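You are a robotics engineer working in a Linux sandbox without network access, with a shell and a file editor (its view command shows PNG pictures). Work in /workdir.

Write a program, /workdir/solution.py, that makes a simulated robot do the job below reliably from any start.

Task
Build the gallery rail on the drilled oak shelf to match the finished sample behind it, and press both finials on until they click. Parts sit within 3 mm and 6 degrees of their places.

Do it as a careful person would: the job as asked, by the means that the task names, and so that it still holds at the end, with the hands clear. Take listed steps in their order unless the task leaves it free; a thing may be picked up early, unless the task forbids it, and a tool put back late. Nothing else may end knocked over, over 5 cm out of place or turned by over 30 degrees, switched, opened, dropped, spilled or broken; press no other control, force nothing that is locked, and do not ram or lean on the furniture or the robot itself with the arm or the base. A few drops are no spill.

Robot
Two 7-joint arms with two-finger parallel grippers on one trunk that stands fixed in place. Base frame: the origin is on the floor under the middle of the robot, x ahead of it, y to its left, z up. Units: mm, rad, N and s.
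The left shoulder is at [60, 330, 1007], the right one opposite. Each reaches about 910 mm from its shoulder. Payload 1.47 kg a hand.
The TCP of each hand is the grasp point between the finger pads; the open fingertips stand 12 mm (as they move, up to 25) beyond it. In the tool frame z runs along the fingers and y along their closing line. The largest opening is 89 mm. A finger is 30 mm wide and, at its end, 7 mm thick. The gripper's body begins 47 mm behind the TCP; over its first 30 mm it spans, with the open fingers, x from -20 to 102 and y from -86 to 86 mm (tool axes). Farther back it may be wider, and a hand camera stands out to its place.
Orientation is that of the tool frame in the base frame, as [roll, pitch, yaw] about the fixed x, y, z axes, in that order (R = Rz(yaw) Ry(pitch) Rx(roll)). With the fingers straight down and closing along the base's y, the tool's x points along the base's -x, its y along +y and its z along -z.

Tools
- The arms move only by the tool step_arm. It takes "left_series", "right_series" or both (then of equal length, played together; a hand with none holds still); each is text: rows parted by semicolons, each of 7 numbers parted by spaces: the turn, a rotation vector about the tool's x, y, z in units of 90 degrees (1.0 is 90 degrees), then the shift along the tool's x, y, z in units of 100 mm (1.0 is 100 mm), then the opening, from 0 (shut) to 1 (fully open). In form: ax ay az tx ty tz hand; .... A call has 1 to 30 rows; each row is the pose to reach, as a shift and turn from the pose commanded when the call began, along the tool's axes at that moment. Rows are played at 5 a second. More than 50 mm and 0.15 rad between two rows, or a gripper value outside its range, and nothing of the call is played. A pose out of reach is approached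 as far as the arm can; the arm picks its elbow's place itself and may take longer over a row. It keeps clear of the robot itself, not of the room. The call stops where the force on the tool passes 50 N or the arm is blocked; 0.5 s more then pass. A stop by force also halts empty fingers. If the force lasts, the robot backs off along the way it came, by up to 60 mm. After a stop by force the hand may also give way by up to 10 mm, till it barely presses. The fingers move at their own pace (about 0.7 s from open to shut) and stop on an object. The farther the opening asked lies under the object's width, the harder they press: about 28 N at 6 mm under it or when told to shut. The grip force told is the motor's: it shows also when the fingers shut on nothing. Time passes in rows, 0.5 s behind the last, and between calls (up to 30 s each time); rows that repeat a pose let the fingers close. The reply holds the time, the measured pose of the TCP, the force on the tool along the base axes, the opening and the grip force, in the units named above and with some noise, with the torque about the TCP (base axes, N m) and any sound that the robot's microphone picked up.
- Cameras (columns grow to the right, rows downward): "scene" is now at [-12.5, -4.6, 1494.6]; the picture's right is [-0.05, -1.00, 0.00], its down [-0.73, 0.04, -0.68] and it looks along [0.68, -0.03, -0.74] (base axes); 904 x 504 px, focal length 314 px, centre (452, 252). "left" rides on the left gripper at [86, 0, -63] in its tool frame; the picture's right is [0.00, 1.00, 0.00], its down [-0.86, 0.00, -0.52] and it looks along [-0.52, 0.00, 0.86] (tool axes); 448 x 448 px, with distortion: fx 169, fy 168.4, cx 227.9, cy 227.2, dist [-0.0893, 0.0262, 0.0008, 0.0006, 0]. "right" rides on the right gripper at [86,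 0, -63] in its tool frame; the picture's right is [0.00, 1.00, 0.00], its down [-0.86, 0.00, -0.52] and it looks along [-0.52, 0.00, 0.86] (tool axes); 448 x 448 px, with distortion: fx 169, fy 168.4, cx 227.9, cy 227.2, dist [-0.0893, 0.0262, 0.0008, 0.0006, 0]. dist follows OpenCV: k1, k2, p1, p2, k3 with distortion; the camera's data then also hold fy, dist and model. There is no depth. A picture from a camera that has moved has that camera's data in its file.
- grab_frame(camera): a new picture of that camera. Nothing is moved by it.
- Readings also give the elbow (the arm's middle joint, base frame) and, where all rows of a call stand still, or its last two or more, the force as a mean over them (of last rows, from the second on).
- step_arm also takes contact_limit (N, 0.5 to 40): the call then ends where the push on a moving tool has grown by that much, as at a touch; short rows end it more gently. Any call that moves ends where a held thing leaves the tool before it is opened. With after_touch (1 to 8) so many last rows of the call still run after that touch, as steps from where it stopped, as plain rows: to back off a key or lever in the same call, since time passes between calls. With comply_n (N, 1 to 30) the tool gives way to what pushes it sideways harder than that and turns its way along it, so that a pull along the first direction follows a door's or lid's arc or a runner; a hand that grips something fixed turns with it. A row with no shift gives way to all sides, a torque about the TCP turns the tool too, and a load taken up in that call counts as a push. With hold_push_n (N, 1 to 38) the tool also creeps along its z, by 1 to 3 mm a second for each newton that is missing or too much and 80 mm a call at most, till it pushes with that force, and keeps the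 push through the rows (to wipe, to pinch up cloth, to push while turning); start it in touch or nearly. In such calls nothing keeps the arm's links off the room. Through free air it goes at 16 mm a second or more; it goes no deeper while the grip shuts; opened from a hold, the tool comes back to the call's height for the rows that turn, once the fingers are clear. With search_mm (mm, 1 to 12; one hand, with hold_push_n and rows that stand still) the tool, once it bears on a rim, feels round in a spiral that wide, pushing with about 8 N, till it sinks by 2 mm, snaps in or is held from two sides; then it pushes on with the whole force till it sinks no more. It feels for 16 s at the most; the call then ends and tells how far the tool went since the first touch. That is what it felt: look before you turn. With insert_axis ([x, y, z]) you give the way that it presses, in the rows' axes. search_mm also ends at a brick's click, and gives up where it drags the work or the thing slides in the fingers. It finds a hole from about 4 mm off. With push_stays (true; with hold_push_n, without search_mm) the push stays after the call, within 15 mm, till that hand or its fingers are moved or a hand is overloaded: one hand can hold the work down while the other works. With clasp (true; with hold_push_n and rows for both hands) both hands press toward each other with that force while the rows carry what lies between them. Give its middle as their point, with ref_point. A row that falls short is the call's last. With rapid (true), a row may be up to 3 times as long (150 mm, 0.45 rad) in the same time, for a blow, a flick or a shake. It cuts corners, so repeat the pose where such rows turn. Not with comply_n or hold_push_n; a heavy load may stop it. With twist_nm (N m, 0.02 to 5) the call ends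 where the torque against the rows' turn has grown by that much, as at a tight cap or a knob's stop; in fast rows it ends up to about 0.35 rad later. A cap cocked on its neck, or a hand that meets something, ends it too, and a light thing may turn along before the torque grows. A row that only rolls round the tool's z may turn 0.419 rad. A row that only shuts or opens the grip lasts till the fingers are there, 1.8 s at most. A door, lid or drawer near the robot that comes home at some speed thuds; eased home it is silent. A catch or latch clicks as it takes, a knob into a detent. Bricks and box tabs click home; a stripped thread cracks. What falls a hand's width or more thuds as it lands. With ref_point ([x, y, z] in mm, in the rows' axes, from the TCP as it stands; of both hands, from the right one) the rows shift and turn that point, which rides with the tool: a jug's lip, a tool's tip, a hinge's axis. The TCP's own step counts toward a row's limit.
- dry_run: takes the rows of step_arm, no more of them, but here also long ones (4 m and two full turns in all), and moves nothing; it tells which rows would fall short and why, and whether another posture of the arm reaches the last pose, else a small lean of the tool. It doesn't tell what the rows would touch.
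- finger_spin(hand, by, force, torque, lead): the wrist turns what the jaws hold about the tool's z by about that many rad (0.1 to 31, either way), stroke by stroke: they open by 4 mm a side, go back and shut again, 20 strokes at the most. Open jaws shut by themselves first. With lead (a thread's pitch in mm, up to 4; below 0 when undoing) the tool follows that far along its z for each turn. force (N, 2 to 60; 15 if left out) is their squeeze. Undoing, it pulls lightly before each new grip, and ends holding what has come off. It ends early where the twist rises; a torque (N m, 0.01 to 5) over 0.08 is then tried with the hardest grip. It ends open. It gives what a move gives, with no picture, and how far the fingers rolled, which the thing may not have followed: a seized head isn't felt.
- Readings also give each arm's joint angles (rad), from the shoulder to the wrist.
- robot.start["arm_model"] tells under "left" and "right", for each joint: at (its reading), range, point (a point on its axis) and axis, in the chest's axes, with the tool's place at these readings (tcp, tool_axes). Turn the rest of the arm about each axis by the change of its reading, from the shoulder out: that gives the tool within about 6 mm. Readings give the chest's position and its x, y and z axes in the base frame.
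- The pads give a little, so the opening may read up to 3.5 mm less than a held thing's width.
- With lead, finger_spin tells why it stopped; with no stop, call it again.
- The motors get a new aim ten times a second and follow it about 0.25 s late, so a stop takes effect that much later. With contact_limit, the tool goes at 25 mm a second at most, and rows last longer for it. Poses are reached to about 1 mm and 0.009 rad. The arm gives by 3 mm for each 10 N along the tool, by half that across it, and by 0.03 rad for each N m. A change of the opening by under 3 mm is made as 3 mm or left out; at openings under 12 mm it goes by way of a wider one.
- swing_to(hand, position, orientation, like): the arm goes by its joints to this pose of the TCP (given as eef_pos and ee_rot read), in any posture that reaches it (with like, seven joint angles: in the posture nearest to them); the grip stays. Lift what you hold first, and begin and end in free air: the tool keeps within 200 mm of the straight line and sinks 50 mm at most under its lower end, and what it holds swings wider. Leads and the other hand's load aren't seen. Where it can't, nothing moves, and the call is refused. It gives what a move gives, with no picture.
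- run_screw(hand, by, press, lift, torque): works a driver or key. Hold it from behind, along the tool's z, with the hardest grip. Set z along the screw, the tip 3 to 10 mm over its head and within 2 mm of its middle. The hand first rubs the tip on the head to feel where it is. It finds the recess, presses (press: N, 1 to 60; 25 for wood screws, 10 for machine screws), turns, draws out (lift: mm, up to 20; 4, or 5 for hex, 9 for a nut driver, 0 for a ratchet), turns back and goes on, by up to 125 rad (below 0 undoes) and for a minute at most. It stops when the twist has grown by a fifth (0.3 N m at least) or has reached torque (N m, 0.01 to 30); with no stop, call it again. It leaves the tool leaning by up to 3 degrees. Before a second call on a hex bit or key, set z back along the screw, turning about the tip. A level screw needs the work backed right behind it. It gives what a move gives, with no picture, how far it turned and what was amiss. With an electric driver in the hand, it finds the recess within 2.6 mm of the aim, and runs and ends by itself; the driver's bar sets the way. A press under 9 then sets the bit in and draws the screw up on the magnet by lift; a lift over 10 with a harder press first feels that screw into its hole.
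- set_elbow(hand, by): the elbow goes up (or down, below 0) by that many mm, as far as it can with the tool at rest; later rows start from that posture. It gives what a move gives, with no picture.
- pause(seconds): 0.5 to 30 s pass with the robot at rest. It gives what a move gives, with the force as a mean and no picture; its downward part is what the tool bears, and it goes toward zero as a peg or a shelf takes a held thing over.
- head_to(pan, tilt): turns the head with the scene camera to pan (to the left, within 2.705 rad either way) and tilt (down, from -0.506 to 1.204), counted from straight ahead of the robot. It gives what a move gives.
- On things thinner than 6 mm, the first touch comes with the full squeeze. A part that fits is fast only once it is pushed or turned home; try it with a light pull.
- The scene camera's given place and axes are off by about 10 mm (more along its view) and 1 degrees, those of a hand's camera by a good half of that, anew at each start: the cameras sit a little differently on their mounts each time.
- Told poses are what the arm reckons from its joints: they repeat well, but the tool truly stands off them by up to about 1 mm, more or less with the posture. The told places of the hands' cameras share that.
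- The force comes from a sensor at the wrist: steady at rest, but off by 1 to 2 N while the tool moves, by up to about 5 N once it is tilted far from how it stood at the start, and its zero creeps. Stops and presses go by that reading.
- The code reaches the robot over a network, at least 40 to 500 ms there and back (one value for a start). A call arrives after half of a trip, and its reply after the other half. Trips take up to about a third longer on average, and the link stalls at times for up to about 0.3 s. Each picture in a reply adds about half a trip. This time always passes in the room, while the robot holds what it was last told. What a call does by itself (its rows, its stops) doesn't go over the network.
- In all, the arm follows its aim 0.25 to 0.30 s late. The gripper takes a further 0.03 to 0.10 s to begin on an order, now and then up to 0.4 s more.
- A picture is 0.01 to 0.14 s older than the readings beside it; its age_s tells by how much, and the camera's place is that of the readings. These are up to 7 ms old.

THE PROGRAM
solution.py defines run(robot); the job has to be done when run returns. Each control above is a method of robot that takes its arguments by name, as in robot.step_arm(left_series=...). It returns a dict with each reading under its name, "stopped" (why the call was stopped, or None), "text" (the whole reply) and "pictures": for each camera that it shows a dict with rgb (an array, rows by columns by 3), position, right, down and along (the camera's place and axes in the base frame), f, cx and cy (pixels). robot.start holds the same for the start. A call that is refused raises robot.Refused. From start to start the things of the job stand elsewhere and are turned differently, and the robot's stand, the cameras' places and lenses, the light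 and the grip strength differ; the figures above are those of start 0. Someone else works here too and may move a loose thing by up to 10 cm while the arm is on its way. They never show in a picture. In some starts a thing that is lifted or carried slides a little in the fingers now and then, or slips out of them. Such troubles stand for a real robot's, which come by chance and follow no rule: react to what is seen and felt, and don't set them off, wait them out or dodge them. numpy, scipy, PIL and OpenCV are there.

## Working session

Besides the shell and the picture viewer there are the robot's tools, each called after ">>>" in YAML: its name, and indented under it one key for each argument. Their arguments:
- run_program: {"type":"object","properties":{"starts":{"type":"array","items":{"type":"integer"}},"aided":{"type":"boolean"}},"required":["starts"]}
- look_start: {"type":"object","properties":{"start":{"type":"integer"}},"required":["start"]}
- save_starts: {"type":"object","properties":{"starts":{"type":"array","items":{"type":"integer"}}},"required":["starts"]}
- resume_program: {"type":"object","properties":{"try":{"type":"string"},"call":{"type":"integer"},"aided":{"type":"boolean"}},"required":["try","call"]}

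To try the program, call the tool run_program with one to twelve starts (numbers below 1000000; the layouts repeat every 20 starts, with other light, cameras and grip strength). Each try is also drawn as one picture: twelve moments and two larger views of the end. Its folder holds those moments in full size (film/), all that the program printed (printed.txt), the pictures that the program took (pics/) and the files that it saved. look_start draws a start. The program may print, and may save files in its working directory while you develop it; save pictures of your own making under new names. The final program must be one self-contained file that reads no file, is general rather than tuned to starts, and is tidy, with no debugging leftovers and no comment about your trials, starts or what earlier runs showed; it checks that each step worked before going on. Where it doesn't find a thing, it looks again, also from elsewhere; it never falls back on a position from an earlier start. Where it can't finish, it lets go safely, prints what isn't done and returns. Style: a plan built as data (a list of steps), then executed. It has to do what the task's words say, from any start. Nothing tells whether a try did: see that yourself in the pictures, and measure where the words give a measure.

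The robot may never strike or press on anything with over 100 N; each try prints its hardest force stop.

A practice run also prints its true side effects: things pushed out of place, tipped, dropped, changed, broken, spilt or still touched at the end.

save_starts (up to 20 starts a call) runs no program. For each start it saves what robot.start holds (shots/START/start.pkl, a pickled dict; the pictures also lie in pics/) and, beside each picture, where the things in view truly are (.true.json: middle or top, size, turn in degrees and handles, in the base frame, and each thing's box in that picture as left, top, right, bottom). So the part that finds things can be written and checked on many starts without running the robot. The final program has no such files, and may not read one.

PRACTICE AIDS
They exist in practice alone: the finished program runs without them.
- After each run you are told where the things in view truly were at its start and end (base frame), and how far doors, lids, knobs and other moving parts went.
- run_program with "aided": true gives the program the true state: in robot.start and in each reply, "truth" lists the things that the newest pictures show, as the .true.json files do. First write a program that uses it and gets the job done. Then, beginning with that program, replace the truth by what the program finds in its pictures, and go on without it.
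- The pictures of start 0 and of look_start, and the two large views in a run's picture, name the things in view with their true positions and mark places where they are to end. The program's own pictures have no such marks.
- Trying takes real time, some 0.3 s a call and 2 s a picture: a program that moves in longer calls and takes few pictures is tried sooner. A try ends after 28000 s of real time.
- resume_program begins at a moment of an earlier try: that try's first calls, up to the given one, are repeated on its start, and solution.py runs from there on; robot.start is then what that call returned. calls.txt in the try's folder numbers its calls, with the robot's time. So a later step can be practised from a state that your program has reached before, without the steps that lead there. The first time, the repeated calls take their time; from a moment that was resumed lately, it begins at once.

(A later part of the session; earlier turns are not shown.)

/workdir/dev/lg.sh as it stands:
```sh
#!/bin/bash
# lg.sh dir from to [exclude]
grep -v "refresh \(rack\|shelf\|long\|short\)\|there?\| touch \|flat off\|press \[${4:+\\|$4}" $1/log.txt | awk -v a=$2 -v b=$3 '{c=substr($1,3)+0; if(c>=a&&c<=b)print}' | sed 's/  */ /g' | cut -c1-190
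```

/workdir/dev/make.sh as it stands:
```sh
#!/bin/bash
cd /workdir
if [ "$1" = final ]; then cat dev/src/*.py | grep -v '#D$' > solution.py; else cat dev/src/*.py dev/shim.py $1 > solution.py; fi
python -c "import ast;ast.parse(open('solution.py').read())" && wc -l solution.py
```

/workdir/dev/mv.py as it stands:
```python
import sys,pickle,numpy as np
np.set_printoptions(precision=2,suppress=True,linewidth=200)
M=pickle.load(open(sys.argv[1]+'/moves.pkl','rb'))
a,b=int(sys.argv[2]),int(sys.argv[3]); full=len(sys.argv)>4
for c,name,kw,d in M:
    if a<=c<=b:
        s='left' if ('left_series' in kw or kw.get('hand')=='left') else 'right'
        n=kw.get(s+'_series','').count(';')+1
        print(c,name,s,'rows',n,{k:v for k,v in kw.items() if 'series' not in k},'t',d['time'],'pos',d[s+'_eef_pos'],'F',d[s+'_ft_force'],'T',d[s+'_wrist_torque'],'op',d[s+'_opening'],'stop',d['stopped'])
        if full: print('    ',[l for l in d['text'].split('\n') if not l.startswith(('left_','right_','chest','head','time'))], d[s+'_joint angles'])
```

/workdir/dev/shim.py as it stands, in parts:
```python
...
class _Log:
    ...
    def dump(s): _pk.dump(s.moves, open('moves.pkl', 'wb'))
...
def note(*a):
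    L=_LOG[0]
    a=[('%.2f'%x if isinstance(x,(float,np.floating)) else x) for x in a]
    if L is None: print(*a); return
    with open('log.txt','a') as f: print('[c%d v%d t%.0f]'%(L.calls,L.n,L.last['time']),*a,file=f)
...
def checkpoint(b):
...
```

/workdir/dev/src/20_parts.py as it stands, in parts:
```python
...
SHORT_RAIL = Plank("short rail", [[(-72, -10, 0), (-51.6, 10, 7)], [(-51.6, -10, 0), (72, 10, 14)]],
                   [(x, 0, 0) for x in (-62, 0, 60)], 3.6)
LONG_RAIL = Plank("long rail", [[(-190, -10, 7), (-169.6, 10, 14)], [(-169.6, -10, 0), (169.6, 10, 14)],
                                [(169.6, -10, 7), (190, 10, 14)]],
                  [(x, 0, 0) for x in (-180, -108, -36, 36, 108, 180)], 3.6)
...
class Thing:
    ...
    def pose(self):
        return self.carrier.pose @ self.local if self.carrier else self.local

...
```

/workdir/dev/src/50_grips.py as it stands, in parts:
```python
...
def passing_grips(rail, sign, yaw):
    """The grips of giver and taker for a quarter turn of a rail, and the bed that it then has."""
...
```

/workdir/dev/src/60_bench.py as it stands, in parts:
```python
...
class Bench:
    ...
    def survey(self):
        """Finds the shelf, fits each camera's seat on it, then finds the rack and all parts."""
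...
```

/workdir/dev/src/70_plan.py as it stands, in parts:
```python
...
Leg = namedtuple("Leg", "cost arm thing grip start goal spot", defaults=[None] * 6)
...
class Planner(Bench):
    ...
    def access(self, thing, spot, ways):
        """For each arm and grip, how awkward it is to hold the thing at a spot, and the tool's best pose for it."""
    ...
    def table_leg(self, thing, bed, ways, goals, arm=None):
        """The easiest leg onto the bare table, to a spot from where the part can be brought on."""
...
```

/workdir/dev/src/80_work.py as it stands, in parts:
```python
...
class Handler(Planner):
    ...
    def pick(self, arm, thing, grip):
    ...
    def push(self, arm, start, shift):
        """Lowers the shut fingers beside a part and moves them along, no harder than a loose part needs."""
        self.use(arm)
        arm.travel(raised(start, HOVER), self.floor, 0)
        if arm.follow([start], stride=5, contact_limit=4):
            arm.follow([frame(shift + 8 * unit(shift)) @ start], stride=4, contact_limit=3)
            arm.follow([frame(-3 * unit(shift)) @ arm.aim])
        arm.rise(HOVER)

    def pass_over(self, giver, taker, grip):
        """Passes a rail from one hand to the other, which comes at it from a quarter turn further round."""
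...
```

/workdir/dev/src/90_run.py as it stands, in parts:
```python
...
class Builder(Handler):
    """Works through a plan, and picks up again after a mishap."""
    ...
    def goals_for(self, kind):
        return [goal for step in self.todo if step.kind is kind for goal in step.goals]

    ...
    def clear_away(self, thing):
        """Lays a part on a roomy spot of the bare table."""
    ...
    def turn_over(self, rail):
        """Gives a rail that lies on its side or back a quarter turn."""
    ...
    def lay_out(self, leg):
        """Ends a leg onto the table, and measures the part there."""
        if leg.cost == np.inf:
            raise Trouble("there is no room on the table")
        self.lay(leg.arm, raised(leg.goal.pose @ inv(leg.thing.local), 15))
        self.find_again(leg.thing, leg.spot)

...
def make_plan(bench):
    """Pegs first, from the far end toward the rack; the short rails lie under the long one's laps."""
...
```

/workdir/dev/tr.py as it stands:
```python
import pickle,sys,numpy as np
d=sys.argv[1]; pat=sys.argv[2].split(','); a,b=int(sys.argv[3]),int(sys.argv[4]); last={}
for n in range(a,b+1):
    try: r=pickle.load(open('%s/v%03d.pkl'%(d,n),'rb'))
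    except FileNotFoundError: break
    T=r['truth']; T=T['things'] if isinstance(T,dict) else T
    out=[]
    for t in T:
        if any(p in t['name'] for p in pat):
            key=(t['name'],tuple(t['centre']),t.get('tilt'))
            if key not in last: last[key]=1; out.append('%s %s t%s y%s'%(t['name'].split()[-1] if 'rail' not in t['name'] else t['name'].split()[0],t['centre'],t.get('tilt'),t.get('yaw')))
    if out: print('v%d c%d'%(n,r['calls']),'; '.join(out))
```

>>> resume_program:
  try: "024_start61"
  call: 456
  aided: true

```text
start 61: the program ran to its end; ended at 1264 s after 215 calls; force stops 0; side effects: none; picture: runs/028_start61/film.png
truly, at the start (base frame, mm): drilled oak shelf middle [745.0, 90.0, 751.0], turned -90.0 degrees; turned spindle middle [676.0, 471.0, 781.0], turned -90.0 degrees; turned spindle middle [676.0, 435.0, 781.0], turned -90.0 degrees; turned spindle middle [676.0, 399.0, 781.0], turned -90.0 degrees; turned spindle middle [676.0, 363.0, 781.0], turned -90.0 degrees; turned spindle middle [724.0, 471.0, 781.0], turned -90.0 degrees; turned spindle middle [724.0, 435.0, 781.0], turned -90.0 degrees; turned spindle middle [724.0, 399.0, 781.0], turned -90.0 degrees; turned spindle middle [724.0, 363.0, 781.0], turned -90.0 degrees; dark corner post middle [676.0, 507.0, 788.0], turned -90.0 degrees; short top rail middle [771.0, -196.0, 747.0], turned -86.0 degrees; dark corner post middle [724.0, 507.0, 788.0], turned -90.0 degrees; short top rail middle [750.0, -282.0, 747.0], turned -103.0 degrees; long top rail middle [581.0, 51.0, 747.0], turned -88.0 degrees; dark finial middle [566.0, -199.0, 752.0], turned -85.0 degrees; dark finial middle [608.0, -247.0, 749.0], turned -154.0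 degrees
truly, at the end (base frame, mm): drilled oak shelf middle [745.0, 90.0, 751.0], turned -90.0 degrees; turned spindle middle [805.0, 270.0, 784.0], turned -101.0 degrees; turned spindle middle [683.0, 198.0, 784.0], turned -149.0 degrees; turned spindle middle [683.0, 126.0, 784.0], turned -158.0 degrees; turned spindle middle [683.0, 54.0, 784.0], turned -159.0 degrees; turned spindle middle [745.0, 270.0, 784.0], turned -150.0 degrees; turned spindle middle [683.0, -18.0, 784.0], turned -169.0 degrees; dark corner post middle [683.0, -90.0, 791.0], turned -179.0 degrees; short top rail middle [745.0, -90.0, 814.0], turned -90.0 degrees; dark corner post middle [683.0, 270.0, 791.0], turned -115.0 degrees; short top rail middle [745.0, 270.0, 814.0], turned -90.0 degrees; long top rail middle [683.0, 90.0, 814.0], turned -90.0 degrees; dark finial middle [683.0, -90.0, 833.0], turned -62.0 degrees; dark finial middle [683.0, 270.0, 833.0], turned 142.0 degrees
```

```bash
cd /workdir; d=$(ls -d runs/* | tail -1); dev/lg.sh $d 456 900 'extra\|refresh finial' | head -24; python dev/mv.py $d 457 462 | cut -c1-150
```

```text
[c456 v0 t859] ===== push out 3.05 left [645.3 92.03 747.75] [-0.16 -0. 0. ] grip [-208.99 -8. 28.97] 0 -> [644.93 -37.97 747.75] [-0.16 -0. 0. ]
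[c469 v3 t889] fit 0.97 [ -0. 0. 1. 739.43]
[c469 v3 t889] laid 1.00 [639.43 59.74 746.43] [-0. 0. 1.] False
[c469 v3 t889] ===== push out 2.54 left [639.43 59.74 746.43] [-0.5 -0. 0. ] grip [-209.08 -7.98 28.08] 0 -> [638.3 -70.25 746.43] [-0.5 -0. 0. ]
[c485 v6 t932] fit 0.95 [ -0. 0. 1. 739.03]
[c485 v6 t932] laid 1.00 [639.4 -72.89 746.03] [-0. 0. 1.] False
[c485 v6 t932] ===== lay the long rail 0.72 right [639.4 -72.89 746.03] [89.95 15.08 -0.03] grip [78.49 0. 30.12] 36.00 -> [682.26 89.9 812.71] [89.96 14.93 0.24]
[c492 v7 t948] gripped 20.00 [ 0.7 0. -0.2] [ 0.18 0.39 0.33 0.11 -0.18 -0.12]
[c495 v8 t952] in hand [ 0.33 0.64 -0.89 -0.03 0.11 0.04] 0.98 at [634.63 101.79 767.33]
[c503 v9 t963] put [0. 0.] from [ 0.14 0.03 21.29 -0.03 -0.14 -0. ]
[c505 v9 t971] put at [-0.09 0.57 -0.26 0.14 0.26 -0.04] 20.00
[c534 v9 t1021] ===== set a finial on its post 0.16 left [ 566.35 -199.19 750.35] [-51.25 19.99 0.01] grip [-7.6 0. 30.71] 35.00 -> [682.33 -90.1 831.68] [-30.08 19.76 -0.07]
[c545 v10 t1042] gripped 18.40 [0.7 0.9 0.2] [-0.03 0.65 0.02 0.28 -0.11 0.08]
[c548 v11 t1046] in hand [-0.08 0.18 -0.1 -0.01 0.01 -0. ] 0.99 at [ 621.64 -102.81 762.63]
[c554 v12 t1055] put [0. 0.] from [ 0.15 -0.07 14.13 0.07 -0.07 0.13]
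[c556 v12 t1061] put at [ 0.46 -0.18 -0.66 0.07 -0.19 0.13] 18.40
[c577 v13 t1099] ===== set a finial on its post 2.62 right [ 607.17 -247.68 747.76] [26.58 -7.96 0. ] grip [-19.06 0. 18.2 ] 35.00 -> [593.37 77.17 752.84] [-40. 60. 0.]
[c584 v14 t1113] gripped 18.40 [0.7 0.4 0. ] [ 0.19 0.4 -0.23 0.07 0.05 0.28]
[c587 v15 t1119] in hand [-0.05 0.44 0.01 -0.01 0.07 0.01] 0.65 at [593.79 76.65 766.27]
[c590 v15 t1124] put [0. 0.] from [-1.42 0.05 4. -0.09 -0.23 -0.09]
[c592 v15 t1128] put at [ 1. -0.02 -1.03 -0.05 -0.4 -0.25] 18.40
[c594 v15 t1132] ===== set a finial on its post 0.21 left [590. 80. 750.21] [-40. 10. 0.] grip [-3.34 2.8 29.32] 35.00 -> [683.45 269.63 831.24] [-40.13 9.76 -0.07]
[c603 v16 t1150] gripped 18.40 [0.7 0.5 0.8] [-0.33 0.46 0.33 -0. 0.09 -0.14]
[c606 v17 t1156] in hand [-0.08 0.08 -0.23 0.06 0.09 0.01] 0.96 at [634.94 281.65 765.28]
457 step_arm left rows 11 {} t 868.2 pos [637.3, 301.1, 824.4] F [0.7, 0.8, 0.0] T [-0.11, 0.1, 0.01] op 0.0 stop None
458 step_arm left rows 11 {'contact_limit': 4} t 871.2 pos [637.8, 301.5, 769.6] F [0.7, 0.9, -0.1] T [-0.13, 0.11, 0.01] op 0.0 stop None
459 step_arm left rows 30 {'contact_limit': 3} t 874.4 pos [638.0, 260.3, 770.4] F [0.2, -0.4, 1.8] T [-0.14, 0.08, 0.01] op 0.0 stop stopped in row 1
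460 step_arm left rows 1 {} t 875.6 pos [637.4, 264.0, 769.1] F [0.7, 0.6, 0.1] T [-0.08, 0.1, 0.0] op 0.0 stop None
461 step_arm left rows 2 {} t 876.8 pos [637.2, 264.3, 825.2] F [0.9, 1.0, -0.1] T [-0.14, 0.12, 0.01] op 0.0 stop None
462 step_arm left rows 3 {} t 878.2 pos [637.2, 264.6, 923.4] F [0.9, 0.7, -0.4] T [-0.09, 0.13, 0.01] op 0.0 stop None
```

```bash
cd /workdir; sed -i 's/start\], stride=4, contact_limit=3)/start], stride=4, contact_limit=4)/' dev/src/80_work.py; cat > dev/t_turn.py <<'EOF'

def topple(b, rail):
    found=[]
    for (index,giver),yaw in itertools.product(enumerate(b.arms),(0,180)):
        give,take,turned=passing_grips(rail,giver.sign,yaw)
        if turned[2,2] < rail.bed[2,2]-0.5: found.append((Leg(b.access(rail, rail, [give])[0][index, 0], giver, rail, give), take, turned))
    leg,grip,bed=min(found,key=lambda o:o[0].cost)
    note('===== topple',rail.kind.name,leg.cost,leg.arm.side)
    if leg.cost==np.inf: return b.clear_away(rail)
    taker = next(arm for arm in b.arms if arm is not leg.arm)
    b.pick(leg.arm, rail, leg.grip); b.pass_over(leg.arm, taker, grip)
    b.lay_out(b.table_leg(rail, bed, [grip], b.goals_for(rail.kind), taker))
def run(robot):
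    robot = _Log(robot); b = Builder(robot)
    try:
        b.survey(); b.plan=make_plan(b)
        for kind in (SHORT_RAIL,LONG_RAIL):
            rail=lambda:[t for t in b.things if t.kind is kind][-1]
            for i in range(3):
                checkpoint(b)
                if rail().pose[2,2]>-.8: topple(b,rail()); print('toppled',rail().middle,rail().pose[2,:3])
            for i in range(4):
                checkpoint(b)
                if rail().overturned: b.turn_over(rail()) or b.clear_away(rail()); print('turned',rail().middle,rail().pose[2,:3])
    except Trouble as t:
        print('TROUBLE',t); note('TROUBLE',t); robot.grab_frame(camera='scene')
    finally: robot.dump()
EOF
dev/make.sh dev/t_turn.py
```

```text
1946 solution.py
```

>>> run_program:
  starts: [120]
  aided: true

```text
start 120: the program ran to its end; ended at 218 s after 103 calls; force stops 0; side effects: gr side2 is still touched; picture: runs/029_start120/film.png
truly, at the start (base frame, mm): drilled oak shelf middle [745.0, -10.0, 751.0], turned -90.0 degrees; turned spindle middle [676.0, 371.0, 781.0], turned -90.0 degrees; turned spindle middle [676.0, 335.0, 781.0], turned -90.0 degrees; turned spindle middle [676.0, 299.0, 781.0], turned -90.0 degrees; turned spindle middle [676.0, 263.0, 781.0], turned -90.0 degrees; turned spindle middle [724.0, 371.0, 781.0], turned -90.0 degrees; turned spindle middle [724.0, 335.0, 781.0], turned -90.0 degrees; turned spindle middle [724.0, 299.0, 781.0], turned -90.0 degrees; turned spindle middle [724.0, 263.0, 781.0], turned -90.0 degrees; dark corner post middle [676.0, 407.0, 788.0], turned -90.0 degrees; short top rail middle [755.0, -305.0, 747.0], turned -81.0 degrees; dark corner post middle [724.0, 407.0,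 788.0], turned -90.0 degrees; short top rail middle [716.0, -395.0, 747.0], turned -108.0 degrees; long top rail middle [561.0, -3.0, 747.0], turned -90.0 degrees; dark finial middle [597.0, -241.0, 752.0], turned -67.0 degrees; dark finial middle [640.0, -312.0, 752.0], turned -112.0 degrees
truly, at the end (base frame, mm): drilled oak shelf middle [745.0, -10.0, 751.0], turned -90.0 degrees; turned spindle middle [676.0, 371.0, 781.0], turned -90.0 degrees; turned spindle middle [676.0, 335.0, 781.0], turned -90.0 degrees; turned spindle middle [676.0, 299.0, 781.0], turned -90.0 degrees; turned spindle middle [676.0, 263.0, 781.0], turned -90.0 degrees; turned spindle middle [724.0, 371.0, 781.0], turned -90.0 degrees; dark corner post middle [676.0, 407.0, 788.0], turned -90.0 degrees; short top rail middle [755.0, -305.0, 747.0], turned -81.0 degrees; dark corner post middle [724.0, 407.0, 788.0], turned -90.0 degrees; short top rail middle [536.0, -11.0, 883.0], turned -90.0 degrees; long top rail middle [561.0, -3.0, 747.0], turned -90.0 degrees; dark finial middle [597.0, -241.0, 752.0], turned -67.0 degrees; dark finial middle [640.0, -312.0, 752.0], turned -112.0 degrees; finished sample shelf middle [986.0, 31.0, 792.0], turned -91.0 degrees
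toppled [614.22  -0.62 750.13] [0. 1. 0.]
TROUBLE the short rail could not be passed to the other hand
```

```bash
cd /workdir; d=runs/029_start120; dev/lg.sh $d 60 900 'extra\|refresh finial' | head -24; python dev/mv.py $d 70 103 | cut -c1-170; python dev/tr.py $d short 26 40
```

```text
[c60 v27 t122] fit 0.97 [ -0. 0. 1. 741.81]
[c60 v27 t122] lead finial 0.70 [ 640.03 -312.74 740.12 76.79 0. ] -> 1.00 [ 639.59 -313.62 753.56] [-0. 0. 1.] 
[c60 v27 t122] FOUND finial [ 639.59 -313.62 753.56] None
[c60 v27 t122] ===== topple short rail 0.00 right
[c67 v28 t135] gripped 20.10 [0. 0. 0.1] [ 0.24 -0.14 0.08 -0.09 0.19 -0.15]
[c72 v28 t152] gripped 13.90 [-0.3 -0.8 0.9] [-1.62 -0.54 -0.63 0.12 -0.17 -0.05]
[c86 v31 t179] fit 0.99 [ 0. 1. 0. 749.63]
[c86 v31 t179] laid 1.00 [614.22 -0.62 750.13] [0. 1. 0.] False
[c86 v31 t179] ===== topple short rail 0.38 left
[c93 v32 t195] gripped 13.90 [0.3 0.1 0.4] [-0.23 0.03 0.79 -0.09 0.12 -0.19]
[c98 v32 t211] gripped 0.00 [0.3 0. 0.1] [-1.56 0.49 0.23 -0.18 0.1 -0.24]
[c102 v32 t218] TROUBLE the short rail could not be passed to the other hand
70 step_arm left rows 15 {} t 146.9 pos [635.5, 67.8, 933.2] F [-0.2, 0.0, 0.4] T [0.04, -0.03, 0.01] op 29.9 stop None
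71 step_arm left rows 12 {'contact_limit': 6} t 150.1 pos [634.3, 26.4, 891.8] F [-0.4, -0.4, 0.4] T [0.08, -0.05, 0.04] op 29.9 stop None
72 step_arm left rows 4 {} t 152.2 pos [634.4, 26.5, 892.1] F [-0.3, -0.8, 0.9] T [0.17, -0.02, 0.2] op 13.9 stop None
73 step_arm right rows 4 {} t 154.4 pos [580.7, 1.4, 893.7] F [0.2, -0.1, 0.0] T [0.01, 0.03, 0.01] op 36.4 stop None
74 step_arm right rows 2 {} t 155.8 pos [580.2, -41.3, 936.1] F [0.3, -0.1, 0.0] T [0.02, 0.04, 0.03] op 36.4 stop None
75 step_arm right rows 1 {} t 156.8 pos [580.4, -41.2, 935.8] F [0.3, 0.0, -0.1] T [0.02, 0.04, 0.03] op 36.4 stop None
76 swing_to right rows 1 {'hand': 'right', 'position': [429.9, -450.0, 987.0], 'orientation': [3.141592653589793, 0, 0], 'like': [-0.3, -0.3, 0.0, 2.3, 0.0, 1.1, -0.3]} t
77 step_arm left rows 19 {} t 164.3 pos [614.2, -25.8, 782.4] F [-0.3, -0.5, 1.1] T [0.07, -0.05, -0.01] op 13.9 stop None
78 step_arm left rows 18 {'contact_limit': 3} t 167.2 pos [614.9, -26.4, 767.4] F [0.2, -0.4, 0.6] T [0.05, 0.02, 0.0] op 13.9 stop stopped in row 10 (left hand): the for
79 step_arm left rows 4 {} t 169.0 pos [614.9, -26.5, 767.5] F [0.1, -0.4, 0.6] T [0.06, 0.01, -0.01] op 29.6 stop None
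80 step_arm left rows 2 {} t 170.2 pos [614.2, -25.5, 812.1] F [-0.1, -0.3, 0.3] T [0.06, -0.01, -0.01] op 29.6 stop None
81 step_arm left rows 16 {} t 174.2 pos [584.3, 69.6, 859.0] F [-0.2, -0.3, 0.9] T [0.06, 0.01, 0.01] op 88.7 stop None
83 step_arm left rows 7 {} t 176.8 pos [520.2, 35.1, 858.3] F [-0.7, 0.1, 0.3] T [0.0, -0.09, 0.01] op 88.7 stop None
85 step_arm left rows 7 {} t 179.4 pos [587.6, -3.9, 857.6] F [0.0, -0.3, 0.0] T [0.05, -0.01, 0.01] op 88.7 stop None
87 step_arm left rows 22 {} t 186.1 pos [614.0, -28.0, 822.4] F [0.0, 0.0, 0.4] T [0.0, 0.0, 0.0] op 88.7 stop None
89 step_arm left rows 3 {} t 188.3 pos [613.8, -28.2, 822.4] F [0.1, 0.0, 0.3] T [0.0, 0.01, -0.01] op 29.9 stop None
90 step_arm left rows 3 {} t 189.7 pos [614.6, -28.3, 797.1] F [-0.2, -0.5, 0.8] T [0.07, -0.03, 0.0] op 29.9 stop None
91 step_arm left rows 1 {} t 190.7 pos [615.0, -28.4, 790.0] F [0.0, -0.3, 0.4] T [0.05, 0.0, -0.01] op 29.9 stop None
92 step_arm left rows 5 {'contact_limit': 6} t 192.6 pos [615.0, -28.7, 766.5] F [0.3, 0.1, 0.4] T [-0.01, 0.04, 0.0] op 29.9 stop None
93 step_arm left rows 4 {} t 194.6 pos [615.0, -28.6, 766.4] F [0.3, 0.1, 0.4] T [-0.01, 0.03, 0.01] op 13.9 stop None
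94 step_arm left rows 2 {} t 195.9 pos [614.4, -28.5, 780.4] F [0.4, -0.7, 0.2] T [0.11, 0.06, 0.0] op 13.9 stop None
95 step_arm left rows 20 {} t 200.8 pos [579.8, 0.3, 894.8] F [-0.2, -0.1, 0.4] T [0.08, -0.04, 0.01] op 13.9 stop None
96 step_arm right rows 15 {} t 205.4 pos [635.6, -67.3, 939.8] F [0.3, 0.1, 0.1] T [-0.01, 0.04, 0.02] op 36.4 stop None
97 step_arm right rows 13 {'contact_limit': 6} t 208.8 pos [635.3, -23.7, 896.4] F [0.3, 0.0, 0.1] T [0.0, 0.03, 0.02] op 36.4 stop None
98 step_arm right rows 4 {} t 210.8 pos [635.2, -24.1, 896.2] F [0.3, 0.0, 0.1] T [-0.01, 0.03, 0.02] op 0.0 stop None
99 step_arm right rows 4 {} t 212.8 pos [635.2, -24.1, 896.2] F [0.2, -0.1, 0.1] T [0.01, 0.03, 0.02] op 36.0 stop None
100 step_arm right rows 2 {} t 214.1 pos [635.8, -67.3, 938.0] F [0.2, 0.1, -0.3] T [0.01, 0.03, 0.01] op 36.0 stop None
101 step_arm right rows 1 {} t 215.2 pos [636.1, -67.1, 939.4] F [0.2, 0.1, 0.1] T [-0.01, 0.02, 0.01] op 36.0 stop None
102 swing_to right rows 1 {'hand': 'right', 'position': [429.9, -450.0, 987.0], 'orientation': [3.141592653589793, 0, 0], 'like': [-0.3, -0.3, 0.0, 2.3, 0.0, 1.1, -0.3]} 
v26 c60 short [755.0, -305.0, 747.0] t0 y-81.0; short [716.0, -395.0, 747.0] t0 y-108.0
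v28 c82 short [615.0, 1.0, 750.0] t90 y-179.0
v32 c103 short [536.0, -11.0, 883.0] t135 y-90.0
```

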